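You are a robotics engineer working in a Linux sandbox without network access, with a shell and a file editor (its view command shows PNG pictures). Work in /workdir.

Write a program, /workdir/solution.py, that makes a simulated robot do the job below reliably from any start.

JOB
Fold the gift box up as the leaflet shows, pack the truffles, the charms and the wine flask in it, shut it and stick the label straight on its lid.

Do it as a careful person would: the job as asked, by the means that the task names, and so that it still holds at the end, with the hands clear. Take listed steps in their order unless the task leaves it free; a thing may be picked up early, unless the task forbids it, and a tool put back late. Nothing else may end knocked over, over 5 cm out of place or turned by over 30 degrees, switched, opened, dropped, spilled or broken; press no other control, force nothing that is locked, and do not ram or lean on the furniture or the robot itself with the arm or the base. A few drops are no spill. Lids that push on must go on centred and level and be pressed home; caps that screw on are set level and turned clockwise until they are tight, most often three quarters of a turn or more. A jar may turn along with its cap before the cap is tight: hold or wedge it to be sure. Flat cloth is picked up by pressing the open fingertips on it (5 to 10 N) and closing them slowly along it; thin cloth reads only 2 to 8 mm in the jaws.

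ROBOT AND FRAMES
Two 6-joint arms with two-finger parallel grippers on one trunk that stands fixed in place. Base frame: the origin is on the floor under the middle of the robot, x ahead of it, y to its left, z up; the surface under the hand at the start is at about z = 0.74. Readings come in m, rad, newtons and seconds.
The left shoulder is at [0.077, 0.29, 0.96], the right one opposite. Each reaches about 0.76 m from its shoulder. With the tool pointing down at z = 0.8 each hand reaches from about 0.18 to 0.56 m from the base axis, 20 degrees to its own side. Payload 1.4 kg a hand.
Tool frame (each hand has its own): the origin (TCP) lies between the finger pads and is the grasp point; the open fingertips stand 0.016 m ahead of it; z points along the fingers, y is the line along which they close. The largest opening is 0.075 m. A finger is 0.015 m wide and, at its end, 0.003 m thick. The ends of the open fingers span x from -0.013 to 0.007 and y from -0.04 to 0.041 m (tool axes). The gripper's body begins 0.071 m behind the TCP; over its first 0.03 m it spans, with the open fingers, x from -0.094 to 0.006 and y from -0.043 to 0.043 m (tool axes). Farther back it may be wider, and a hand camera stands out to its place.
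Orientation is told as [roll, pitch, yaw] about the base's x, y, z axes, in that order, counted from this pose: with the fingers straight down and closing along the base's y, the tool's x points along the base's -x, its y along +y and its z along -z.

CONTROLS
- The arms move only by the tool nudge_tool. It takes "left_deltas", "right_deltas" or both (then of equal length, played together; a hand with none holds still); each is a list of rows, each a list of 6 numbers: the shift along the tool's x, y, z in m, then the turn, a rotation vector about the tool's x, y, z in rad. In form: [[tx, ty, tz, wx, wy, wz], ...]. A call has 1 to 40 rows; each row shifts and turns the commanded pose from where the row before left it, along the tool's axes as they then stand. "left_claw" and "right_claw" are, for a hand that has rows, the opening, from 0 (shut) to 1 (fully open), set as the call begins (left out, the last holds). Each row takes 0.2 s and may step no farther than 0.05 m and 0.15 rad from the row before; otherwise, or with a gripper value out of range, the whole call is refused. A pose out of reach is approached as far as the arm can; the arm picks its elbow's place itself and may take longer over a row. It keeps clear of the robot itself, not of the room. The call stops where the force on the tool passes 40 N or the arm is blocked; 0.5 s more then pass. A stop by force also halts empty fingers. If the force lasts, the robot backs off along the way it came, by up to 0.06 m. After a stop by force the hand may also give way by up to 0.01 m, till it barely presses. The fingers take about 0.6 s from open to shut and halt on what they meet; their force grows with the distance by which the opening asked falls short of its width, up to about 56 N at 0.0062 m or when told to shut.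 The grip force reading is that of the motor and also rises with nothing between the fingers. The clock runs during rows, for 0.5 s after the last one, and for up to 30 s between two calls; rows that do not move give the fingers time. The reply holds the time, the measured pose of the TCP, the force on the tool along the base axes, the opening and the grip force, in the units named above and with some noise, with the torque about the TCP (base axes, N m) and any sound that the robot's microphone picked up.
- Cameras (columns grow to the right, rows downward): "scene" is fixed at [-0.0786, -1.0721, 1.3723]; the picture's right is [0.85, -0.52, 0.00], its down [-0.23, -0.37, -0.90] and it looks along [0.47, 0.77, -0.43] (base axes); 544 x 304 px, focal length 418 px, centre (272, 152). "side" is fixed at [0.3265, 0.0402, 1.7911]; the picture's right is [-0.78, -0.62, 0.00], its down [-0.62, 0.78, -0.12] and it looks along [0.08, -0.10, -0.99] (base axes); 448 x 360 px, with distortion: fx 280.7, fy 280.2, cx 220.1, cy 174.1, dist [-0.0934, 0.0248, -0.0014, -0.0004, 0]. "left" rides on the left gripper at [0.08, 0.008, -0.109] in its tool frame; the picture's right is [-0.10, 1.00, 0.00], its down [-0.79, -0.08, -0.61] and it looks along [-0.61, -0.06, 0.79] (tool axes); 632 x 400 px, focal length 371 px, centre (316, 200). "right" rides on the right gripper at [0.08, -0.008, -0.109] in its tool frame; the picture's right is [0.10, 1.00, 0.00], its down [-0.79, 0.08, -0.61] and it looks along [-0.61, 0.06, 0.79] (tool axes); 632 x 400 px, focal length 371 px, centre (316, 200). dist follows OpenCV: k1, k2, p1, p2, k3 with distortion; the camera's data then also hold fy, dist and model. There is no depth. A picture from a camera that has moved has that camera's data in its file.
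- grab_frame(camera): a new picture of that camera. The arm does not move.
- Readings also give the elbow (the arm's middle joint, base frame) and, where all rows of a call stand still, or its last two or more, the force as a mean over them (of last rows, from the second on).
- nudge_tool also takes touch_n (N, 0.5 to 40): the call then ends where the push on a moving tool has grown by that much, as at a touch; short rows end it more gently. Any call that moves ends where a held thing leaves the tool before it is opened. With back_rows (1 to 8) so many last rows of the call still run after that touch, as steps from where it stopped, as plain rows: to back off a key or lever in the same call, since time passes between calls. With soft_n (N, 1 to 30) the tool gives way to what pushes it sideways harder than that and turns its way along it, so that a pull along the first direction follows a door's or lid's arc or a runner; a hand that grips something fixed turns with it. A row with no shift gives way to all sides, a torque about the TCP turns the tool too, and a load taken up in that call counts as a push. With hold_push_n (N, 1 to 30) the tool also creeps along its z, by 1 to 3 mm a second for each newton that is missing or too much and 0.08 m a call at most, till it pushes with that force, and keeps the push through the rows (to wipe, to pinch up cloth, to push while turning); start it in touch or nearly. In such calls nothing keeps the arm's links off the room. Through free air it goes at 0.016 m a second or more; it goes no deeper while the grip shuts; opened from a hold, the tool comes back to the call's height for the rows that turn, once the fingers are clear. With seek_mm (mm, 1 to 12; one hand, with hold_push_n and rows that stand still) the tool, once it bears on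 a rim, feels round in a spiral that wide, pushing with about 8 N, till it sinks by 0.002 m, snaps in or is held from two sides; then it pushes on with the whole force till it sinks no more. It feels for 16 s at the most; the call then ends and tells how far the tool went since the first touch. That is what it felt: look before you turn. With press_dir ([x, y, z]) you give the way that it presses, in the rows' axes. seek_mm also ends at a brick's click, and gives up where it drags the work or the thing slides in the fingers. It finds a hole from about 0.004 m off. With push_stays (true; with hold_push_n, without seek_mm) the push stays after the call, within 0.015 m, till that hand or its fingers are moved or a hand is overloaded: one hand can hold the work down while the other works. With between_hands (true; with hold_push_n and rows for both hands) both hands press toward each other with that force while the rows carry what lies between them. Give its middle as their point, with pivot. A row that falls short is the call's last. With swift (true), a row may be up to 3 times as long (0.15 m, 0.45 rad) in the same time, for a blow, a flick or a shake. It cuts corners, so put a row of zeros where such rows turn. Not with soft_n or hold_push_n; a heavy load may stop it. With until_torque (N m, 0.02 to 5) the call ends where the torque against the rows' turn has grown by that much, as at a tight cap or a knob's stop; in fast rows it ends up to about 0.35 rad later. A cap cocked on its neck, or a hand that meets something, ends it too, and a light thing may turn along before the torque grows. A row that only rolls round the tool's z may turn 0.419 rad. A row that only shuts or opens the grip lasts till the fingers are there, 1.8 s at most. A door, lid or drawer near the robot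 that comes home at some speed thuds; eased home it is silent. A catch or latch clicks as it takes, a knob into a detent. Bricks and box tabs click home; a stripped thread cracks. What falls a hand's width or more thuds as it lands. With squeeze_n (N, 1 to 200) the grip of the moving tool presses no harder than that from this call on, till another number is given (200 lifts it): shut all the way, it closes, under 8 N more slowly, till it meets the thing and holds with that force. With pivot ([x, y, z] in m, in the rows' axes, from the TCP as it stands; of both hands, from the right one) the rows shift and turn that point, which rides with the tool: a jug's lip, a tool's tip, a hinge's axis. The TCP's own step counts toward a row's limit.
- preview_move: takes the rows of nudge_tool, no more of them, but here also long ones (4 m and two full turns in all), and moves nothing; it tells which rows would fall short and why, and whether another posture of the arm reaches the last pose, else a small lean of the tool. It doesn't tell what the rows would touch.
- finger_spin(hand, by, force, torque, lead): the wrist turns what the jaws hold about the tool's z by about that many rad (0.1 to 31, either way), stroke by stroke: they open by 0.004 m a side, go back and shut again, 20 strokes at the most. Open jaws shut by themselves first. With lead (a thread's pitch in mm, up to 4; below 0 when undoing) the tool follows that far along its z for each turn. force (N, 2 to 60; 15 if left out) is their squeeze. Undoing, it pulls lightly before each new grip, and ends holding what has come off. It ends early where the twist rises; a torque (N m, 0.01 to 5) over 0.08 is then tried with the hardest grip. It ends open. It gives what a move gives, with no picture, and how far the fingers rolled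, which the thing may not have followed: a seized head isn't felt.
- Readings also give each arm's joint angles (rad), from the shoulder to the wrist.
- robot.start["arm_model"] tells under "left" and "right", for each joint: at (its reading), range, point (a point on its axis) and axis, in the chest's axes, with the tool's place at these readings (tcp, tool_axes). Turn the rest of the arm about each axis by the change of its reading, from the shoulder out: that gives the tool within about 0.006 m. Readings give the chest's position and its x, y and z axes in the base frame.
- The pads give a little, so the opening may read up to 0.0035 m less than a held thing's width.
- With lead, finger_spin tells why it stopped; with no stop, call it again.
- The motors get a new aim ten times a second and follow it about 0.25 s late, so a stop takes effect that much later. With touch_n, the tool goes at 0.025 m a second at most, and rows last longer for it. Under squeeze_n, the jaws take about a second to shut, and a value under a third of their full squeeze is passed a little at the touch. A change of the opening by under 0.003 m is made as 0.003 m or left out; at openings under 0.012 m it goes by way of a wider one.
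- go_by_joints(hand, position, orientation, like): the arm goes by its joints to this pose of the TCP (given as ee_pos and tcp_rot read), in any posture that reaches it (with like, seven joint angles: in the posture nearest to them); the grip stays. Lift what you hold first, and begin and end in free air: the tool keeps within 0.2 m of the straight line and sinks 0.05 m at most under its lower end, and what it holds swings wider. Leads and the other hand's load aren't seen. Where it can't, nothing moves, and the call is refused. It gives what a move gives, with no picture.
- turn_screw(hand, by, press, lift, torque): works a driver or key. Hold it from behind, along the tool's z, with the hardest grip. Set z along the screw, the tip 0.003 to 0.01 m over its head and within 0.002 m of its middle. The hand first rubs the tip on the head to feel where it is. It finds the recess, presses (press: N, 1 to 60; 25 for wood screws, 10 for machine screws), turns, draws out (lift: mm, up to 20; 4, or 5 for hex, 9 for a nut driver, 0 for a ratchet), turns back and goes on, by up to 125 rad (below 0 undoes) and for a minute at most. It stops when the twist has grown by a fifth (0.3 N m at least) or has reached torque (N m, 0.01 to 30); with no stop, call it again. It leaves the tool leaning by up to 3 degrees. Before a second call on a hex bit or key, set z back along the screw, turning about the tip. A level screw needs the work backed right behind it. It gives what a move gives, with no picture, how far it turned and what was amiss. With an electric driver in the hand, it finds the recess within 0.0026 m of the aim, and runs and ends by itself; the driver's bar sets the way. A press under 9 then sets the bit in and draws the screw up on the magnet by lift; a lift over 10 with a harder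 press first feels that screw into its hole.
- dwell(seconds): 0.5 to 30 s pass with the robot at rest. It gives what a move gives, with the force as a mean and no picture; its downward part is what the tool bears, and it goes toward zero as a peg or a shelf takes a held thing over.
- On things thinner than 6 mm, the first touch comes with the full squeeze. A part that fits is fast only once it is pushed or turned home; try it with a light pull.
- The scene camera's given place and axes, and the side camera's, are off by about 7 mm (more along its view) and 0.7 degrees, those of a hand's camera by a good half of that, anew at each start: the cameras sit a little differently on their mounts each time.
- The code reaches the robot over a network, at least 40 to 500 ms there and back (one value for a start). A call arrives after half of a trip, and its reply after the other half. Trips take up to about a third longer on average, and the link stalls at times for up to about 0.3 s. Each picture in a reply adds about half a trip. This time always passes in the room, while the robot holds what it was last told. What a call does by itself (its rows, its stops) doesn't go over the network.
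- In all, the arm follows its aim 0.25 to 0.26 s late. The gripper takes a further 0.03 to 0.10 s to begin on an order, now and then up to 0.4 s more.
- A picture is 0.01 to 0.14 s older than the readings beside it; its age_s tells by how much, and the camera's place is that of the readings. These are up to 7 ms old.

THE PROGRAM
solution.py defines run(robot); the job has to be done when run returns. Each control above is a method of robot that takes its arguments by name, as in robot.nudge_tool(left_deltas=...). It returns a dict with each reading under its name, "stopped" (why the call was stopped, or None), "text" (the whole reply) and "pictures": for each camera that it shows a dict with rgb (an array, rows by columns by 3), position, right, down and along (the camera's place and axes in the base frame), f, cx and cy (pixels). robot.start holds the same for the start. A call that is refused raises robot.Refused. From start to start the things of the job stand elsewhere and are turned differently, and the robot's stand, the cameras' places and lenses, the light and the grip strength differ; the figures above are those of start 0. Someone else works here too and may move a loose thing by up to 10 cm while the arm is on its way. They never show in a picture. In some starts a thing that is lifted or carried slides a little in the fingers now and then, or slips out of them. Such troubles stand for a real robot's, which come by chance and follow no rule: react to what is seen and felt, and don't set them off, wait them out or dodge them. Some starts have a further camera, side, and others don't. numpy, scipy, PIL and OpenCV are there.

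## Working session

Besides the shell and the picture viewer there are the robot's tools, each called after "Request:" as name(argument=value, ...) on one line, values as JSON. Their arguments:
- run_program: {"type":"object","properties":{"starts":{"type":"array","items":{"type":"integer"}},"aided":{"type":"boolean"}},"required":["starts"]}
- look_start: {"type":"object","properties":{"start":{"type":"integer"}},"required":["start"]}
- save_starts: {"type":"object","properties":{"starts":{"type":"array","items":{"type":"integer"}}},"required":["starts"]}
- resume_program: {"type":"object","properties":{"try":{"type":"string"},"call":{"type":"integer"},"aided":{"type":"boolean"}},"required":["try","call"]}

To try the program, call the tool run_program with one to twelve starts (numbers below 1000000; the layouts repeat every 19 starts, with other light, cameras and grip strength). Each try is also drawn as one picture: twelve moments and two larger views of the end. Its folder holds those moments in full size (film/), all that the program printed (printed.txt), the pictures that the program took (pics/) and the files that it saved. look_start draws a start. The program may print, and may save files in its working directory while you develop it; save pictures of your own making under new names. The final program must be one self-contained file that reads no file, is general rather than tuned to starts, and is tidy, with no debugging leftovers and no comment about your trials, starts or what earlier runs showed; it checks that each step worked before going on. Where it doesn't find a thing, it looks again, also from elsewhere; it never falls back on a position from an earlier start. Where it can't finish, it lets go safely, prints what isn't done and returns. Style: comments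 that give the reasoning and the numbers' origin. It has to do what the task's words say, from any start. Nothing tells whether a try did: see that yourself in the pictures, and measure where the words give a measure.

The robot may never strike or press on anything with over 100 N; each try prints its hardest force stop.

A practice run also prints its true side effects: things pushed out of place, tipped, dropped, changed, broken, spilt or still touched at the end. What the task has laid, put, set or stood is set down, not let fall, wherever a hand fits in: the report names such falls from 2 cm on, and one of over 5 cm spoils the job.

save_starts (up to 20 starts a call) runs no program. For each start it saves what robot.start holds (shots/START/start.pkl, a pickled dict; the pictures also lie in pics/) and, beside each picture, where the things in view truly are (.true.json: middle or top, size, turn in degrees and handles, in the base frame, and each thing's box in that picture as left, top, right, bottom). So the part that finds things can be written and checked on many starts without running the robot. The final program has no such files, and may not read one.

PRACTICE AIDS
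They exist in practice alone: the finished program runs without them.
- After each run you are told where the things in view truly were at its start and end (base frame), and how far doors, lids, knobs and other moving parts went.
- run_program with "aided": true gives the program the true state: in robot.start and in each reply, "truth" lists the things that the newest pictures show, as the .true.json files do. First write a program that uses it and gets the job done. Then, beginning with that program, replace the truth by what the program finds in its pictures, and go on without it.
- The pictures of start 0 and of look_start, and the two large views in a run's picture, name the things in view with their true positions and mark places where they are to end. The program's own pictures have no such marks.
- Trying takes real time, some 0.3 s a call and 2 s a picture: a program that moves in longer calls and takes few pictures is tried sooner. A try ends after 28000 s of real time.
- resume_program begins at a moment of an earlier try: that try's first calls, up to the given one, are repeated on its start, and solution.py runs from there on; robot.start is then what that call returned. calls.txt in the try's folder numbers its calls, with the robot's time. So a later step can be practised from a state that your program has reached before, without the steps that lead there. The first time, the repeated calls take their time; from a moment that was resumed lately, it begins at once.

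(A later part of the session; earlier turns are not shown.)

```bash
cd /workdir && cat src/a_geom.py
```

```text
import cv2
import numpy as np
from scipy.ndimage import map_coordinates
from scipy.optimize import least_squares
from scipy.spatial.transform import Rotation

# Lengths are in mm and angles in degrees, unless a name says otherwise.
# The "box frame" has its origin under the middle of the box's floor, X toward
# the lid (away from the robot), Y to the left and Z up from the table.
LEFT, RIGHT = 1, -1
NAME = {LEFT: "left", RIGHT: "right"}
TABLE_Z = 740.0
FINGERS_DOWN = np.diag([-1.0, 1.0, -1.0])
TIP = np.array([0.0, 0.0, 16.0])        # end of the shut fingers, tool frame
OPENING = 75.0


# ---------------------------------------------------------------- rigid motions

def expm(rotvec):
    return cv2.Rodrigues(np.asarray(rotvec, float))[0]


def logm(R):
    return Rotation.from_matrix(R).as_rotvec()


def pose(R=None, p=(0, 0, 0)):
    T = np.eye(4)
    if R is not None:
        T[:3, :3] = R
    T[:3, 3] = p
    return T


def inv(T):
    return pose(T[:3, :3].T, -T[:3, :3].T @ T[:3, 3])


def apply(T, points):
    return np.asarray(points, float) @ T[:3, :3].T + T[:3, 3]


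def turn_z(angle):
    return expm([0, 0, np.radians(angle)])


def planar(x, y, yaw, z=TABLE_Z):
    return pose(turn_z(yaw), (x, y, z))


def yaw_of(T):
    return np.degrees(np.arctan2(T[1, 0], T[0, 0]))


def cosd(a):
    return np.cos(np.radians(a))


def sind(a):
    return np.sin(np.radians(a))


def attitude(yaw, lean_x=0.0, lean_y=0.0):
    """Fingers down and turned by yaw; then the wrist leans toward +X and +Y."""
    return expm(np.radians([-lean_y, lean_x, 0])) @ turn_z(yaw) @ FINGERS_DOWN


class Chain:
    """One arm's kinematics, from the model that the robot gives at the start."""
    JOINTS = [0, 1, 3, 4, 5, 6]         # the third of the seven readings is a dummy

    def __init__(self, model, chest):
        self.at = np.array(model["at"])[self.JOINTS]
        self.range = np.array(model["range"])[self.JOINTS]
        self.points = apply(chest, 1e3 * np.array(model["point"])[self.JOINTS])
        axes = np.array(model["axis"])[self.JOINTS] @ chest[:3, :3].T
        self.axes = axes / np.linalg.norm(axes, axis=1)[:, None]
        R = Rotation.from_matrix(np.array(model["tool_axes"]).T).as_matrix()
        self.tool = chest @ pose(R, 1e3 * np.array(model["tcp"]))

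    def forward(self, q):
        """The tool's pose, the Jacobian and a point on each joint's axis."""
        T, axes, points = np.eye(4), [], []
        for axis, point, angle in zip(self.axes, self.points, q - self.at):
            axes.append(T[:3, :3] @ axis)
            points.append(apply(T, point))
            R = expm(axis * angle)
            T = T @ pose(R, point - R @ point)
        T, axes, points = T @ self.tool, np.array(axes), np.array(points)
        return T, np.vstack([np.cross(axes, T[:3, 3] - points).T, axes.T]), points

    def inverse(self, goal, q):
        """Joint angles for a pose, searched from q, and what is left over in mm."""
        scale = np.array([1, 1, 1, 300, 300, 300.0])
        for _ in range(40):
            T, J, _ = self.forward(q)
            e = scale * np.r_[goal[:3, 3] - T[:3, 3], logm(goal[:3, :3] @ T[:3, :3].T)]
            if np.abs(e).max() < 0.01:
                break
            J = J * scale[:, None]
            step = np.linalg.solve(J.T @ J + 10 * np.eye(6), J.T @ e)
            q = np.clip(q + step * min(1, 0.4 / np.abs(step).max()), *self.range.T)
        return q, np.linalg.norm(e)


# ---------------------------------------------------------------- the box blank

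def _both(half):
    return half + [(x, -y) for x, y in half[::-1]]


def _make_panels():
    """name: (parent, point on the crease, axis that folds it up, flat outline)."""
    panels = {
        "floor": (None, None, None, _both([(-56.5, 93.4), (56.5, 93.4)])),
        "front": ("floor", (-56.5, 0), (0, 1), _both([(-127.5, 90), (-56.5, 90)])),
        "back": ("floor", (56.5, 0), (0, -1), _both([(56.5, 90), (127.5, 90)])),
        "lid": ("back", (127.5, 0), (0, -1), _both([(127.5, 82), (237, 82)])),
        "tuck": ("lid", (237, 0), (0, -1),
                 _both([(237, 77), (278, 77), (289, 74), (297, 66), (300, 55)])),
    }
    ear = [(60, 90), (60, 140.5), (110, 140.5), (123.5, 117), (125.5, 90)]
    wing = [(129, 82), (130.5, 92), (135, 103), (142, 114), (151, 125), (162, 135),
            (175, 144), (208, 144), (230, 82)]
    for s in (LEFT, RIGHT):
        for name, parent, y, outline in (
                ("front ear", "front", 90, [(-x, y) for x, y in ear]),
                ("back ear", "back", 90, ear),
                ("wing", "lid", 82, wing),
                ("outer", "floor", 93.4, [(-58, 93.4), (-58, 164.4), (58, 164.4), (58, 93.4)]),
                ("top", ("outer", s), 164.4, [(-56, 164.4), (-55, 171.2), (55, 171.2), (56, 164.4)]),
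                ("inner", ("top", s), 171.2,
                 [(-55, 171.2), (-51.5, 239.5), (51.5, 239.5), (55, 171.2)])):
            panels[name, s] = (parent, (0, s * y), (s, 0), [(u, s * v) for u, v in outline])
    return panels


PANELS = _make_panels()


def panel_poses(angles):
    """For each panel, the motion from its flat place to its folded one."""
    poses = {}
    for name, (parent, point, axis, _) in PANELS.items():
        if parent is None:
            poses[name] = np.eye(4)
            continue
        R = expm(np.radians(angles.get(name, 0.0)) * np.array([*axis, 0.0]))
        p = np.array([*point, 1.0])
        poses[name] = poses[parent] @ pose(R, p - R @ p)
    return poses


def lowest(R, width=0.0):
    """The corner of the fingertips (11 mm wide, 3 mm thick) that touches down first."""
    corners = np.array([(x, g * (width / 2 + 2.5), 16) for x in (-6, 5.5) for g in (-1, 1)])
    heights = corners @ R[2]
    return corners[heights < heights.min() + 0.3].mean(0)
```

```bash
cd /workdir && cat dev/steps.py
```

```text
GY=62

def lift_front(g,s,N=9,F=21):
    H=attitude(s*50,11,-s*37);hc=lowest(H);hp=(-3,s*12,1.5);w=40;pad=(0,-s*w/2,16);Y=s*48
    R=attitude(-90*s,-4,0)
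    g.go('',{-s:[Way(H,(0,-s*70,120),hc),Way(H,(*hp[:2],20),hc)],s:[Way(R,(-136,Y+s*80,150),pad),Way(R,(-136,Y,20),pad)]},None,opening={-s:0,s:w})
    g.touch(-s,H,hp[:2],1.5,hc);g.rebox()
    g.go(None,{s:[Way(R,(-135,Y,15),pad)],-s:[Way(H,hp,hc,force=(0,0,-F))]},None)
    g.touch(s,R,(-135,Y),0,pad,7)
    g.go('sl',s,[Way(R,(-135,Y,0),pad,(0,0,-4)),Way(R,(-125,Y,0),pad,(3,0,-4),step=4,rest=1)])
    g.go('in',{s:[Way(R,(-127.5,Y,0),pad,(N*k,0,-3)) for k in(.5,.67,.84,1)],-s:[Way(H,hp,hc,force=(-.65*N*k,0,-F)) for k in(.4,.6,.8,1)]},None)
    def at(th,z,lean,N,up=0): return Way(attitude(-90*s,-lean,0),(-56.5-71*cosd(th)+(71*sind(th)-z)*np.tan(np.radians(lean)),Y,z),pad,(N,0,up))
    g.go('up',s,[at(th,71*sind(th),4+th/3,N,min(th/4,2)) for th in(3,6,9,12,15,18,21,24,27)])
    g.go('back',{s:[at(27,33,15,4),at(24,32,16,0),Way(attitude(-90*s,-17,0),(-134,Y,25),pad),Way(attitude(-90*s,-17,0),(-134,Y,4),pad,step=9)],-s:[Way(H,hp,hc,force=(-k,0,-17)) for k in(3,0,0,0)]},None)
    g.touch(s,attitude(-90*s,-17,0),(-133,Y),0,pad,6)
    g.go('in2',{s:[at(4,1,17,k) for k in(1,3,5,6)],-s:[Way(H,hp,hc,force=(-k,0,-17)) for k in(1,2,3,4)]},None)
    g.go('up',s,[at(th,71*sind(th)-4,17,6,2) for th in(8,12,17,22,27)])
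    g.go('up',{s:[at(th,71*sind(th)-d,18,n,1) for th,d,n in((33,4,5.5),(40,5,5),(47,8,4),(54,13,3.5),(62,22,3))],-s:[Way(H,hp,hc,force=(-k,0,-17)) for k in(4,3,3,2,2)]},None)
    G=grasp(s,-18);p=(-56.5-28*cosd(72),s*GY,28*sind(72))
    g.go('fork',{s:[Way(G,p,step=8,rest=1)],-s:[Way(H,hp,hc,force=(0,0,-12))]},None,opening={s:20})
    g.go('grip',s,[Way(G,p,rest=3)],opening=0)
    g.go('',-s,[Way(H,(10,-s*70,100),hc)])
    if g.ang['F']<50: raise Abort
def grasp(s,lam): return expm([0,np.radians(lam),0])@attitude(-90*s,0,s*30)
def carry(g,s,B):
    g.B=B
    def at(lam,z): return Way(grasp(s,lam),(-56.5+28*sind(lam),s*GY,z+28*cosd(lam)),step=15,rest=2)
    g.go('carry',s,[at(-15,3)]);g.go('down',s,[at(-5,0)]);g.snap();g.rebox()
def flip(g,s,top=143,dw=6):
    H=attitude(s*90,20,-s*40);hc=lowest(H);hp=(112,-s*82,1.5);Y=s*GY
    g.go('',-s,[Way(H,(117,-s*130,90),hc),Way(H,(*hp[:2],15),hc)]);g.touch(-s,H,hp[:2],1.5,hc)
    g.go('hold',-s,[Way(H,hp,hc,(0,0,-19))])
    def at(th,Fr=0,Ft=0):
        lam=min(th/3-5,8);u=np.array([-cosd(th),0,sind(th)]);t=np.array([sind(th),0,cosd(th)])
        return Way(grasp(s,lam),np.array([56.5,Y,1])+113*u+27*np.array([sind(lam),0,cosd(lam)]),force=Ft*t-Fr*u,step=12)
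    for ths in((5,10,15,20,25,30),(36,42,48,54,60,66),(72,78,84,90,96,102)): g.go('f%d'%ths[-1],s,[at(th,min(th/10,10),3) for th in ths])
    g.go('off',-s,[Way(H,(150,-s*140,70),hc)]);g.go('off',-s,[Way(attitude(s*45,-10,-s*20),(130,-s*270,190),hc)])
    for ths in((110,116,122),(128,134,top)): g.go('f%d'%ths[-1],s,[at(th,10 if th<120 else 7,3) for th in ths])
    g.call("dwell",seconds=dw)
    g.snap()
    for ths in((130,120,110,100,90),(80,70,60,50,40,30,20,10,0)): g.go('b%d'%ths[-1],s,[at(th,3 if th>60 else 0,-1) for th in ths])
    g.snap()
def over_front(g,s,Y=48):
    def at(lam,F=0): return Way(grasp(s,lam),(-56.5+28*sind(lam),s*Y,1+28*cosd(lam)),force=(0,0,-F),step=10)
    g.go('ov',s,[at(0,4),at(30,5),at(46,5)]);g.go('ov',s,[at(20,5),at(0,10)])
def back_ear(g,h,top=138,locked=False):
    def at(ph,wall,yaw,lx,ly,gap=4,F=0,r=26):
        T=panel_poses({'back':87 if locked else wall,('back ear',h):ph})['back ear',h];return Way(attitude(h*yaw,lx,h*ly),apply(T,(56.5+r,h*128,-gap)),force=F*T[:3,2],step=8)
    w=at(0,55,10,0,49,16)
    g.go('',h,[Way(w.R,w.p+[0,h*70,70]),w],opening=0)
    for a in((0,70,10,0,49,4,1),(0,90,10,0,49,4,2),(30,90,25,-5,47,4,3),(60,90,42,-12,43,4,2),(90,90,55,-17,40,4,2),(115,88,60,-20,40,4,2),(top,84,60,-22,40,4,2)): g.go('be%d'%a[0] if a[0] in(90,top) else None,h,at(*a))
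    g.call('dwell',seconds=4)
    w=at(90,85,55,-17,40,12);g.go('',h,[w,Way(w.R,w.p+[-10,h*70,70],step=20)]);g.snap()
def front_ear(g,h,top=144):
    def at(ph,yaw,lx,ly,gap=4,F=0):
        T=panel_poses({'front':90,('front ear',h):ph})['front ear',h];return Way(attitude(h*yaw,lx,h*ly),apply(T,(-56.5-42,h*126,-gap)),force=F*T[:3,2],step=8)
    w=at(0,-70,-10,25,15)
    g.go('',h,[Way(w.R,w.p+[0,h*50,90]),w],opening=0)
    for a in((0,-70,-10,25,4,2),(22,-65,-12,25,4,3),(45,-60,-14,25,4,3),(68,-55,-12,27,4,2),(90,-50,-10,30,4,2),(115,-50,-8,33,4,2),(top,-50,-8,38,4,2)): g.go('fe%d'%a[0] if a[0]==top else None,h,at(*a))
    g.call('dwell',seconds=4);w=at(85,-50,-10,30,12);g.go('',h,[at(110,-50,-8,33),w,Way(w.R,w.p+[0,h*50,80],step=20)]);g.snap()
def hold(s,th=0,F=10,Y=62,side=0):
    lam=0;return Way(grasp(s,lam),(56.5-113*cosd(th),s*Y,28+113*sind(th)),force=(0,side,-F),step=15)

def side_raise(g,h,X=-15,top=78,second=False):
    s=-h;w=65;pad=(0,h*w/2,16)
    def at(th,r,ly,F=0): return Way(attitude(0,0,h*ly),(X,h*(93.4+r*cosd(th)+1.5*sind(th)),1.5+r*sind(th)-1.5*cosd(th)),pad,F*np.array([0,-h*sind(th),cosd(th)]),step=12)
    R=attitude(0,0,h*48);c=np.array([0,s*93,0]);Q=expm([np.radians(h*4.5),0,0]);up=hold(s,8,0).within(pose(Q,c-Q@c))
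    low=[hold(s,2,0),hold(s,0,12)]
    if second: Q=expm([np.radians(h*5),0,0]);up=wall_hold(s,0,1).within(pose(Q,c-Q@c));low=[wall_hold(s,0),wall_hold(s,8)]
    g.go('tilt',{s:[up],h:[Way(R,(X,h*255,90),pad)]},None,opening={h:w})
    g.go('under',h,[Way(R,(X,h*253,10),pad),Way(R,(X,h*220,10),pad,step=8)])
    g.go('lower',{s:low,h:[at(7,125,48),at(12,122,48,.5)]},None)
    for a in((20,112,48,1),(30,102,48,2),(45,97,45,2),(60,95,38,2),(top,95,30,2)): g.go('o%d'%a[0],h,at(*a))
    g.call('dwell',seconds=3)
    g.go('out',h,[at(55,97,40),at(35,105,48),at(25,135,48),at(22,165,48),at(45,200,40)])
def hold2(h,F=8,dz=0): return Way(attitude(-90*h,0,h*28),(-56.5,h*56,45+dz),force=(0,0,-F),step=15)
def handover(g,h):
    s=-h;w=hold2(h,0);up=-w.R[:,2]
    g.go('',h,[Way(w.R,w.p+[0,h*40,110]),Way(w.R,w.p+up*50),w],opening=26)
    g.go('grip',h,[Way(w.R,w.p,rest=3)],opening=0)
    a=hold(s,0,0);g.go('rel',s,[Way(a.R,a.p,rest=2)],opening=24);g.go('',s,[Way(a.R,a.p+[0,s*15,60]),Way(a.R,a.p+[0,s*100,90])])

def double(g,s,F=16):
    R=attitude(90*s,0,s*63);pt=(-13.7,s*39,6.8)
    def at(X,z,Y=97,f=(0,0,0),step=15,rest=0): return Way(R,(X,s*Y,z),pt,f,step,rest)
    g.go('',s,[at(20,190,150,step=40),at(58,190,112,step=40)],opening=75)
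    g.go('in',s,[at(55,130,110),at(42,74,100)]);g.go('push',s,[at(0,72),at(-22,72,f=(-1.5,0,0),step=8)])
    g.go('land',s,[at(-22,62,f=(-2,0,-3),step=3),at(-22,62,f=(-4,0,-F),step=3,rest=2)])
def side_roll2(g,h,X=-36,lx=-7):
    def up(th,r,ly,F=0): return Way(attitude(0,lx,h*ly),(X,h*(93.4+r*cosd(th)+5*sind(th)),1.5+r*sind(th)-5*cosd(th)),force=F*np.array([0,-h*sind(th),cosd(th)]),step=12)
    g.go('',h,[up(45,200,40),up(20,170,40),up(22,128,40)],opening=0)
    g.go('o',h,[up(*a) for a in((45,126,40,1),(60,124,36,1.5),(75,122,28,1.5),(90,120,22,2))])
    w=75;tip=(0,-h*(w/2+1.5),16)
    def at(ps,r,ly,F=0,pt=tip):
        n=np.array([0,-h*sind(ps),cosd(ps)]);return Way(attitude(0,lx,h*ly),np.array([X,h*(90+r*cosd(ps)),72+r*sind(ps)])-3*n,pt,F*n,step=10)
    a=at(100,50,20,2);g.go('sh',h,[Way(a.R,a.p+[0,h*2,0],tip)]);g.go('open',h,[Way(a.R,a.p,tip,rest=2)],opening=w)
    for a in((110,45,20,3),(130,42,18,3),(150,42,15,3),(170,42,12,3),(190,48,8,3),(210,54,4,3)): g.go('i%d'%a[0],h,at(*a))

def lock(g,h,X=-24):
    R=attitude(0,-7,0)
    for wd in(55,40,25): g.go('p%d'%wd,h,[Way(R,(X,h*(min(95-wd/2,90)),38),rest=1)],opening=wd)
    g.go('sq',h,[Way(R,(X,h*88,38),rest=3)],opening=0)
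    g.go('sq',h,[Way(R,(X,h*90,38),rest=3)],opening=0,squeeze_n=18)
    g.go('dn',h,[Way(R,(X,h*90,10),force=(0,0,-20),step=4,rest=1)])
    g.go('hold',h,[wall_hold(h,0)],opening=0,squeeze_n=200)
def wall_hold(h,F=6,dz=0,X=-24): return Way(attitude(0,-7,0),(X,h*90,10+dz),force=(0,0,-F),step=15,rest=2)
def dhold(s,z,F,X=-22,fx=-4,Y=97,step=3): return Way(attitude(90*s,0,s*63),(X,s*Y,z),(-13.7,s*39,6.8),(fx,0,-F),step)
def seat(g,h):
    R=attitude(-90*h,-5,0)
    g.go('',h,[Way(R,(-5,h*87,100)),Way(R,(-5,h*87,80),rest=1)],opening=50)
    g.go('seat',h,[Way(R,(-5,h*87,75),force=(0,0,-14),step=3,rest=2)]);g.go('',h,[Way(R,(-5,h*87,110))])
LIDB=89
def wing_grip(s,ph,lam=50,back=0,F=0,u=192,v=120,lid=0):
    T=panel_poses({'back':LIDB,'lid':lid,('wing',s):ph})['wing',s];z=np.array([-cosd(lam),-s*sind(lam),0]);x=np.array([-sind(lam),s*cosd(lam),0])
    return Way(T[:3,:3]@np.c_[x,np.cross(z,x),z],apply(T,np.array([u,s*v,1])-back*z),force=(0,0,-F),step=20)
def wing_at(h,ph,yaw,lx,ly,gap=4,F=0):
    T=panel_poses({'back':LIDB,('wing',h):ph})['wing',h];return Way(attitude(h*yaw,lx,h*ly),apply(T,(192,h*130,-gap)),force=F*T[:3,2],step=9)
WING=((0,10,0,45,4,1),(30,25,-7,43,4,3),(60,42,-15,40,4,3),(90,55,-24,36,4,3),(120,60,-32,34,4,3),(148,60,-38,34,4,3))
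def tuck_at(h,t,lx,gap=4,F=0):
    T=panel_poses({'back':LIDB,'tuck':t})['tuck'];return Way(attitude(0,lx,h*20),apply(T,(237+46,h*20,-gap)),force=F*T[:3,2],step=9)
TUCK=((0,-12,6,1),(25,-15,5,4),(50,-18,4,4),(80,-22,3,4),(110,-28,4,4),(146,-35,5,4))
def unhold(g,h):
    w=wall_hold(h,0);g.go('op',h,[w],opening=26);g.go('',h,[Way(w.R,w.p+[0,0,90])])
def thing(g,n):
    for c in(None,'scene','left','right'):
        if c: g.snap(c)
        for t in g.truth:
            if t['name']==n: return t
def pack(g):
    h=1;top=3
    for n,H in(('truffles',17),('charms',16),('wine flask',20)):
      for k in range(3):
        t=thing(g,n);yaw=(t['yaw']-(90 if n=='wine flask' else 0))%180-90;box=g.B;g.B=planar(t['centre'][0]*1e3,t['centre'][1]*1e3,yaw)
        R=attitude(-90);via=Way(R,(-15,200,110)).within(inv(g.B)@box);g.go('',h,[via,Way(R,(0,0,110)),Way(R,(0,0,50),rest=1)],opening=72);g.snap('left')
        g.go('at',h,[Way(R,(0,0,8),step=12,rest=1)]);g.go('grip',h,[Way(R,(0,0,8),rest=5)],opening=0,squeeze_n=30)
        g.go('lift',h,[Way(R,(0,0,20),step=6),Way(R,(0,0,105),step=25)]);g.B=box
        if g.arm[h].width<30: continue
        g.go('',h,[Way(R,(-15,200,105),step=30),Way(R,(0,60,105),step=30),Way(R,(2,14,100),step=30,rest=1),Way(R,(2,14,top+12),step=20)]);g.go('set',h,[Way(R,(2,14,top+3),force=(0,0,-4),step=4,rest=1)])
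        g.go('op',h,[Way(R,(2,14,top+4),rest=2)],opening=57,squeeze_n=200);g.go('out',h,[Way(R,(2,14,100),step=20)]);top+=H;dbg(thing(g,n));break
def wing_hold(g,s,ph0,ph):
    w=wing_grip(s,ph0,back=60);g.go('',s,[Way(w.R,w.p+[0,s*10,30]),w,wing_grip(s,ph0)],opening=44)
    w=wing_grip(s,ph0);w.rest=3;g.go('grip',s,[w],opening=0);g.go('hold',s,[wing_grip(s,ph,F=6)])
def wing_leave(g,s,ph):
    w=wing_grip(s,ph);w.rest=2;g.go('',s,[wing_grip(s,ph)]);g.go('op',s,[w],opening=30);g.go('',s,[wing_grip(s,ph,back=70)])
def wing(g,h):
    w=wing_at(h,*WING[0][:4],16);g.go('',h,[Way(w.R,w.p+[-20,h*75,60]),Way(w.R,w.p+[0,h*45,35]),w],opening=0)
    for a in WING: g.go('w%d'%a[0],h,wing_at(h,*a))
    g.call('dwell',seconds=3);w=wing_at(h,85,55,-24,36,14);g.go('',h,[wing_at(h,*WING[4][:4]),w,Way(w.R,w.p+[-20,h*50,40],step=20)])
def tuck(g,h):
    w=tuck_at(h,0,-12,16);g.go('',h,[Way(w.R,w.p+[-40,h*90,30]),Way(w.R,w.p+[0,h*20,32]),w],opening=0)
    for a in TUCK: g.go('t%d'%a[0],h,tuck_at(h,*a))
    g.call('dwell',seconds=3);w=tuck_at(h,70,-22,20);g.go('',h,[tuck_at(h,*TUCK[4][:2]),w])
def park(g,s): g.go('',s,Way(attitude(-s*45,0,s*15),(-30,s*230,170)))

def lid_back(g,h,top=-66):
    def at(a,gap=4,F=0):
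        T=panel_poses({'back':83,'lid':a})['lid'];return Way(attitude(0,-32,h*22),apply(T,(205,h*45,3+gap)),force=-F*T[:3,2],step=12)
    g.go('',{h:[Way(at(0).R,(-10,h*110,160)),at(0,20)],-h:[wall_hold(-h,14)]},None,opening={h:0})
    for a in(-20,-45,top): g.go('lid%d'%a,h,[at(a,4,3.5)])
    g.call('dwell',seconds=2);g.go('off',h,[at(-25),at(-10,20),Way(at(0).R,(-10,h*110,160))])
def seat(g,h,F=18):
    R=attitude(-55*h,-8,h*10);lo=lowest(R)
    g.go('',h,[Way(R,(-12,h*87,100),lo),Way(R,(-12,h*87,82),lo,rest=1)],opening=0)
    g.go('seat',h,[Way(R,(-12,h*87,75),lo,force=(0,0,-F),step=3,rest=3)]);g.go('',h,[Way(R,(-12,h*87,110),lo)])
def wing_at(h,ph,yaw,lx,ly,gap=4,F=0):
    T=panel_poses({'back':LIDB,'lid':8*cosd(ph)*F/3,('wing',h):ph})['wing',h];return Way(attitude(h*yaw,lx,h*ly),apply(T,(188,h*130,-gap)),force=F*T[:3,2],step=9)
def hold3(h,F=8,dz=0): return Way(attitude(-90*h,0,h*38),(-57,h*42,48+dz),force=(0,0,-F),step=15)
def take_front(g,h,F=14):
    w=hold3(h,0);up=-w.R[:,2]
    g.go('',h,[Way(w.R,w.p+up*70+[-10,h*20,30]),Way(w.R,w.p+up*50),w],opening=30)
    g.go('grip',h,[Way(w.R,w.p,rest=3)],opening=0);g.go('hold',h,[hold3(h,F)])
def leave_front(g,h):
    w=hold3(h,0);up=-w.R[:,2];g.go('op',h,[w,Way(w.R,w.p,rest=1)]);g.go('',h,[Way(w.R,w.p,rest=1),Way(w.R,w.p+up*55,step=15),Way(w.R,w.p+up*90+[-20,h*50,20])],opening=26)
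def tuck_grip(h,lid,t,back=0,F=0,r=30):
    T=panel_poses({'back':LIDB,'lid':lid,'tuck':t})['tuck'];z=np.array([-1,0,0.]);x=np.array([0,h,0.]);n=panel_poses({'back':LIDB,'lid':lid})['lid'][:3,2]
    return Way(T[:3,:3]@np.c_[x,np.cross(z,x),z],apply(T,(237+r+back,h*38,1.5)),force=-F*n,step=12)
def tuck2(g,h,lid=-76,t=124):
    w=tuck_grip(h,0,14,45);g.go('',h,[Way(w.R,w.p+[-40,h*90,0]),w,tuck_grip(h,-3,17)],opening=50)
    w=tuck_grip(h,-3,17);w.rest=3;g.go('grip',h,[w],opening=0)
    for k in(.25,.5,.75,1): g.go('t',h,[tuck_grip(h,lid*k,17+(t-17)*k,F=4.5)])
    g.call('dwell',seconds=2);g.snap()
    w=tuck_grip(h,-42,66);g.go('rel',h,[w]);w.rest=2;g.go('op',h,[w],opening=40);w=tuck_grip(h,-42,66,50);g.go('',h,[w,Way(w.R,w.p+[-60,h*80,0])])
def tuck_side(h,lid,t,back=0,F=0,r=30,tau=25):
    P=panel_poses({'back':LIDB,'lid':lid,'tuck':t});T=P['tuck'];z=np.array([-sind(tau),-h*cosd(tau),0]);x=np.array([-cosd(tau),h*sind(tau),0])
    return Way(T[:3,:3]@np.c_[x,np.cross(z,x),z],apply(T,np.array([237+r,h*57,1.5])-back*z),force=-F*P['lid'][:3,0],step=14)
def vgrip(h,lid,t,a,r,tau=58,Y=25,F=0,back=0,w=None,far=False):
    P=panel_poses({'back':LIDB,'lid':lid,'tuck':t});A=apply(P['lid'],(237-a,h*Y,-.5));C=apply(P['tuck'],(237+r,h*Y,-.5))
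    d=np.linalg.norm(A-C);y=(A-C)/d;n=np.array([y[2],0,-y[0]]);z=n*sind(tau)-np.array([0,h,0])*cosd(tau);y=y*h
    w=d if w is None else w
    return Way(np.c_[np.cross(y,z),y,z],A-back*z,(5.5,h*w/2,16),force=-F*P['lid'][:3,0],step=12),d
def wall_hold(h,F=6,dz=0,X=-28): return Way(attitude(0,-9,0),(X,h*90,10+dz),force=(0,0,-F),step=15,rest=2)
def tuck_top(h,lid,t,back=0,F=0,r=28,tau=68,Y=40):
    P=panel_poses({'back':LIDB,'lid':lid,'tuck':t});T=P['tuck'];z=np.array([-sind(tau),-h*cosd(tau),0]);x=np.array([-cosd(tau),h*sind(tau),0])
    return Way(T[:3,:3]@np.c_[x,np.cross(z,x),z],apply(T,np.array([237+r,h*Y,1.5])-back*z),force=-F*P['lid'][:3,2],step=14)
def near_tip(h,lid,t,w,lean=0,r=45,gap=0,F=0,Y=25,out=22):
    T=panel_poses({'back':LIDB,'lid':lid,'tuck':t})['tuck']
    return Way(attitude(-90*h,0,h*out) if lean==0 else expm([0,np.radians(lean),0])@attitude(-90*h,0,h*out),apply(T,(237+r,h*Y,-.5-gap)),(5.5,-h*w/2,16),F*T[:3,2],step=10)
def hold3(h,F=8,dz=0): return Way(attitude(-90*h,0,h*42),(-57,h*46,48+dz),force=(0,0,-F),step=15)
def rehold(g,h,F=8):
    w=wall_hold(h,0);up=-w.R[:,2];g.go('',h,[Way(w.R,w.p+up*100+[-10,h*30,0]),Way(w.R,w.p+up*85),w],opening=34)
    g.go('grip',h,[w,w],opening=0);g.go('hold',h,[wall_hold(h,F)])
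def unhold(g,h):
    w=wall_hold(h,0);up=-w.R[:,2];g.go(None,h,[w]);g.go('op',h,[w,Way(w.R,w.p+up*85)],opening=28)
def pack(g):
    h=1;top=3
    for n,H in(('truffles',17),('charms',16),('wine flask',20)):
      for k in range(3):
        t=thing(g,n);yaw=(t['yaw']-(90 if n=='wine flask' else 0))%180-90;box=g.B;g.B=planar(t['centre'][0]*1e3,t['centre'][1]*1e3,yaw)
        R=attitude(-90);via=[Way(R,p,step=35) for p in((-25,150,105),(30,210,105))];M=inv(g.B)@box;g.go('',h,[v.within(M) for v in via]+[Way(R,(0,0,100)),Way(R,(0,0,50),rest=1)],opening=72)
        g.go('at',h,[Way(R,(0,0,8),step=12,rest=1)]);g.go('grip',h,[Way(R,(0,0,8),rest=5)],opening=0,squeeze_n=30)
        g.go('lift',h,[Way(R,(0,0,20),step=6),Way(R,(0,0,100),step=25)]);g.B=box
        if g.arm[h].width<30: continue
        g.go('',h,via[::-1]+[Way(R,(-15,60,105),step=30),Way(R,(-5,12,100),step=30,rest=1),Way(R,(0,10,top+12),step=20)]);g.go('set',h,[Way(R,(0,10,top+3),force=(0,0,-4),step=4,rest=1)])
        g.go('op',h,[Way(R,(0,10,top+4),rest=2)],opening=57,squeeze_n=200);g.go('out',h,[Way(R,(0,10,60),step=20),Way(R,(-8,12,100),step=20)]);top+=H;dbg(thing(g,n));g.rebox();break
def twist(g,h,lid=-42,t=94):
    w=tuck_top(h,0,10,50);g.go('',h,[Way(w.R,w.p+[-50,h*90,-20]),w,tuck_top(h,-2,12)],opening=50)
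    w=tuck_top(h,-2,12);w.rest=3;g.go('grip',h,[w],opening=0)
    for k in(.33,.67,1): g.go('t',h,[tuck_top(h,lid*k,12+(t-12)*k,F=4.5)])
    g.call('dwell',seconds=1)
    w=tuck_top(h,-12,48);g.go('rel',h,[w]);w.rest=2;g.go('op',h,[w],opening=40);g.go('',h,[tuck_top(h,-16,48,52)]);g.snap()
def seat(g,h,F=18):
    R=attitude(0,-9,0);lo=lowest(R)
    g.go('',h,[Way(R,(-30,h*89,90),lo,rest=1),Way(R,(-22,h*87,82),lo,rest=1)],opening=0)
    g.go('seat',h,[Way(R,(-22,h*87,75),lo,force=(0,0,-F),step=3,rest=3)]);g.go('',h,[Way(R,(-30,h*89,92),lo)])
def rehold(g,h,F=8,far=True):
    w=wall_hold(h,0);up=-w.R[:,2];g.go('',h,[Way(w.R,w.p+up*100+[-10,h*30,0])]*far+[Way(w.R,w.p+up*85,rest=1),w],opening=34)
    g.go('grip',h,[w,w],opening=0);g.go('hold',h,[wall_hold(h,F)])
def park(g,s): g.go('',s,Way(attitude(-s*45,0,s*15),(310,s*330,170+TABLE_Z)).within(inv(g.B)))
def rehold(g,h,F=8,far=True):
    w=wall_hold(h,0);up=-w.R[:,2];g.go('',h,[Way(attitude(-90),(-62,h*60,105)),Way(w.R,(-62,h*90,105))]*far+[Way(w.R,w.p+up*85,rest=1),w],opening=34)
    g.go('grip',h,[w,w],opening=0);g.go('hold',h,[wall_hold(h,F)])
def far_tip(h,lid,w,lean,a=40,F=0,Y=25,gap=0):
    T=panel_poses({'back':LIDB,'lid':lid})['lid']
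    return Way(expm([0,np.radians(lean),0])@attitude(-90*h,0,h*22),apply(T,(237-a,h*Y,-.5-gap)),(5.5,h*w/2,16),(0,0,-F),step=7)
def shut(g,h):
    w=near_tip(h,-12,49,55,gap=30);g.go('',h,[tuck_top(h,-14,48,68),Way(w.R,w.p+[0,0,18],w.point),w,near_tip(h,-12,49,55,gap=8)],opening=55)
    for l,t,F in((-9,55,1),(-3,70,2),(2,85,3),(3,100,4),(3,112,4)): g.go('A',h,[near_tip(h,l,t,55,F=F)])
    def V(l,t=118,F=3):
        k=np.clip(l/62,0,1);w=vgrip(h,l,t,31+8.6*k,45-5*k,68,F=F,w=41)[0];w.step=10;return w
    w=V(3,F=0);w.rest=2;g.go('V',h,[w],opening=41)
    for l in(12,25,38,48,55,62): g.go('B%d'%l,h,[V(l)])
    g.snap()
    g.go('C',h,[far_tip(h,64,50,-12,F=3)],opening=50);g.go('C',h,[far_tip(h,66,62,0,F=4)],opening=62)
    for l,F in((74,5),(82,6),(89,7),(91,10)): g.go('C%d'%l,h,[far_tip(h,l,62,3,F=F)])
    g.call('dwell',seconds=2);g.go('up',h,[far_tip(h,90,62,3,gap=6)]);g.go('up',h,[far_tip(h,90,62,3,gap=25)]);g.go('up',h,[far_tip(h,90,62,3,gap=70)]);g.call('dwell',seconds=5);g.snap();g.go('end',h,[far_tip(h,90,62,3,gap=70)])
def shut(g,h):
    w=near_tip(h,-12,49,55,gap=30);g.go('',h,[tuck_top(h,-14,48,68),Way(w.R,w.p+[0,0,18],w.point),w,near_tip(h,-12,49,55,gap=8)],opening=55)
    g.go('A',h,[near_tip(h,l,t,55,F=F) for l,t,F in((-9,55,1),(-3,70,2),(2,85,3),(3,100,3.5),(3,112,3.5))])
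    def V(l,t=116):
        w=near_tip(h,l,t,47,min(0,31-l),r=44);w.force=np.array([-.5,0,-4.5]);return w
    g.go('V',h,[V(5)],opening=47)
    for l in(15,30,45,55,62,68): g.go('B%d'%l,h,[V(l)])
    g.go('C',h,[far_tip(h,70,62,-15,46,F=4),far_tip(h,72,62,0,46,F=5)],opening=62)
    for l,F in((78,5),(84,6),(89,7),(91,10)): g.go('C%d'%l,h,[far_tip(h,l,62,3,46,F=F)])
    g.call('dwell',seconds=2)
    for gap in(6,15,70): g.go('up',h,[far_tip(h,90,62,3,46,gap=gap)])
    g.call('dwell',seconds=5);g.snap();g.go('end',h,[far_tip(h,90,62,3,46,gap=70)])
def label_att(psi,pitch,side):
    """side=+1: slope side to the left of the approach"""
    z=np.array([cosd(psi),sind(psi),0]);x=-side*np.array([-sind(psi),cosd(psi),0]);return expm([0,np.radians(pitch),0])@np.c_[x,np.cross(z,x),z]
```

```bash
cd /workdir && cat dev/g6.py dev/g7.py; ls runs | tail -45 | tr '\n' ' '; for r in 056 063 064 067 070 071; do echo "== $r"; d=$(ls -d runs/${r}_*|head -1); awk '/^def main/{p=1} p' $d/solution.py; done
```

```text
def main(robot):
    g=Dev(robot,'cal7');s=-1;h=1
    lift_front(g,s);carry(g,s,planar(295,0,0));g.save('s2');flip(g,s);g.rebox();g.go('hold',s,hold(s));g.save('s3')
    back_ear(g,1);g.rebox();front_ear(g,1);g.rebox();g.save('s4')
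    side_raise(g,h)
    g.B=planar(340,30,0);g.go('carry',s,[hold(s,1,0),hold(s,0,8)]);g.snap();g.rebox();g.save('s5')
    handover(g,h);g.go('',h,hold2(h));g.snap();g.rebox()
    front_ear(g,s);g.rebox();g.save('s6');double(g,s);g.snap();g.save('s7')
    w=hold2(h,0);g.go('rel',h,[Way(w.R,w.p,rest=2)],opening=26);g.go('',h,[Way(w.R,w.p-60*w.R[:,2]),Way(w.R,w.p+[0,90,130])]);g.snap();g.rebox();g.save('s8')
    side_roll2(g,h)
def lab(g,tag):
    g.snap();t=thing(g,'label');dbg(tag,'label',apply(inv(g.B),np.array(t['centre'])*1e3),t['size'],t['yaw'],t['tilt'],t['foot_top_z'])
def main(robot):
    g=Dev(robot,'071_start7/s22',314);s=-1;h=1;g.B=planar(344,4,10)@pose(None,(0,-18,71.5))
    R=label_att(0,52,1);sg=1 if R[2,1]<0 else -1;lo=lambda w:(0,sg*w/2,16)
    g.go('',s,[Way(R,(10,-100,85),step=30),Way(R,(6,0,62),step=20,rest=1)]);lab(g,'over');g.snap('right')
    for z in(50,44,34,20,6): g.go('d',s,[Way(R,(-20+z*.53,0,z),step=4,rest=1)]);lab(g,'dn')
    g.save('s23')
    g.go('op',s,[Way(R,(-20,0,4),lo(14),step=3,rest=2)],opening=14);lab(g,'op');g.snap('right')
    g.go('out',s,[Way(R,(-50,0,6),lo(14),step=5),Way(R,(-60,0,40),lo(14),step=12)]);lab(g,'out');g.snap('right');g.save('s24')
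    R=attitude(45,-15,0);p=lowest(R)
    for Y in(0,-22,22):
        g.go('',s,[Way(R,(34,Y,20),p),Way(R,(34,Y,4),p,step=8)],opening=0);g.go('rub',s,[Way(R,(34,Y,0),p,(0,0,-7),step=3,rest=1),Way(R,(-36,Y,0),p,(-2.5,0,-7),step=8)]);g.go('',s,[Way(R,(-36,Y,0),p),Way(R,(-36,Y,20),p)]);lab(g,'rub')
    g.go('',s,[Way(R,(-60,-20,90),p)]);g.snap('right');park(g,s);g.snap()
028_start7 029_start7 030_start7 031_start7 032_start7 033_start7 034_start7 035_start7 036_start7 037_start7 038_start7 039_start7 040_start7 041_start7 042_start7 043_start7 044_start7 045_start7 046_start7 047_start7 048_start7 049_start7 050_start7 051_start7 052_start7 053_start7 054_start7 055_start7 056_start7 057_start7 058_start7 059_start7 060_start7 061_start7 062_start7 063_start7 064_start7 065_start7 066_start7 067_start7 068_start7 069_start7 070_start7 071_start7 072_start7 == 056
def main(robot):
    g=Dev(robot,'051_start7/s9',128);s=-1;h=1
    lock(g,h);g.rebox()
    g.go('leave',s,[dhold(s,75,0,-10,0,step=10),dhold(s,78,0,20,0,104,step=15),dhold(s,130,0,30,0,125,step=30),dhold(s,160,0,20,0,160,step=30)]);g.snap();g.rebox()
    g.B=planar(320,90,0);g.go('carry',h,[wall_hold(h,0,3),wall_hold(h,8)]);g.snap();g.rebox();g.save('s10')
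    back_ear(g,s,146,True);g.rebox();g.save('s11')
    side_raise(g,s,second=True);g.snap();g.rebox();g.save('s12')
    side_roll2(g,s);lock(g,s);g.snap();g.rebox();g.save('s13')
== 063
def main(robot):
    g=Dev(robot,'056_start7/s13',179);s=-1;h=1
    g.go('',s,[wall_hold(s,8)]);unhold(g,h);seat(g,h);g.rebox();rehold(g,h,8,False);unhold(g,s);seat(g,s);park(g,s)
    g.B=planar(358,0,27);g.go('carry',h,[wall_hold(h,0,2),wall_hold(h,5)]);unhold(g,h);g.snap();g.rebox();g.save('s14')
    pack(g);g.snap();g.rebox();g.save('s15')
    rehold(g,h);g.B=planar(345,0,8);g.go('carry',h,[wall_hold(h,0,2),wall_hold(h,14)]);g.snap();g.rebox()
    wing(g,s);g.rebox();take_front(g,s);unhold(g,h);g.snap();g.rebox();g.save('s16')
    wing(g,h);g.rebox();g.save('s17');twist(g,h);g.rebox();g.save('s18')
== 064
def main(robot):
    g=Dev(robot,'063_start7/s14',198);s=-1;h=1
    park(g,s);g.go('',h,[Way(attitude(0,-9,0),(-62,90,105)),Way(attitude(-90),(-62,130,105))])
    pack(g);g.snap();g.rebox();g.save('s15')
    rehold(g,h);g.B=planar(345,0,8);g.go('carry',h,[wall_hold(h,0,2),wall_hold(h,14)]);g.snap();g.rebox()
    wing(g,s);g.rebox();take_front(g,s);unhold(g,h);g.snap();g.rebox();g.save('s16')
    wing(g,h);g.rebox();g.save('s17');twist(g,h);g.rebox();g.save('s18')
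== 067
def main(robot):
    g=Dev(robot,'064_start7/s18',264);s=-1;h=1
    leave_front(g,s);park(g,s);g.rebox();shut(g,h);g.save('s19')
== 070
def main(robot):
    g=Dev(robot,'067_start7/s19',288);s=-1;h=1;box=g.B
    park(g,h);g.snap();t=thing(g,'label');g.B=planar(t['centre'][0]*1e3,t['centre'][1]*1e3,t['yaw']+90,815)
    R=label_att(0,52,1);w=36
    g.go('',s,[Way(attitude(45,-20,0),(-40,0,130)),Way(R,(-65,0,50))],opening=w)
    g.go('a',s,[Way(R,(-52,0,3),step=15),Way(R,(-24,0,1),step=8,rest=2)]);g.snap('right');lab(g,'under');g.save('s20')
    g.go('c',s,[Way(R,(-24,0,1),rest=5)],opening=0);g.snap('right');lab(g,'grip');g.save('s21')
    for z in(12,30,70): g.go('d',s,[Way(R,(-24+z/4,0,z),step=4,rest=1)]);g.snap('right');lab(g,'up')
    g.save('s22')
== 071
def main(robot):
    g=Dev(robot,'070_start7/s20',294);s=-1;h=1;box=g.B
    g.B=planar(395,-358,-15,815);g.lax=True
    R=label_att(0,52,1);sg=1 if R[2,1]<0 else -1;lo=lambda w:(0,sg*w/2,16)
    g.go('b',s,[Way(R,(-34,0,-3),lo(36),step=4),Way(R,(-30,0,1),lo(36),step=4,rest=1)]);lab(g,'b')
    g.go('b',s,[Way(R,(-24,0,5),lo(18),step=4,rest=1)]);g.go('c',s,[Way(R,(-24,0,5),lo(18),rest=2)],opening=18);lab(g,'c')
    g.go('b',s,[Way(R,(-23,0,5),step=4,rest=1)]);g.go('c',s,[Way(R,(-23,0,5),rest=4)],opening=0);g.snap('right');lab(g,'grip');g.save('s21')
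    for z in(18,32,48,65,90): g.go('d',s,[Way(R,(-25+z/2,0,z),step=4,rest=1)]);lab(g,'up')
    g.snap('right');g.save('s22')
```

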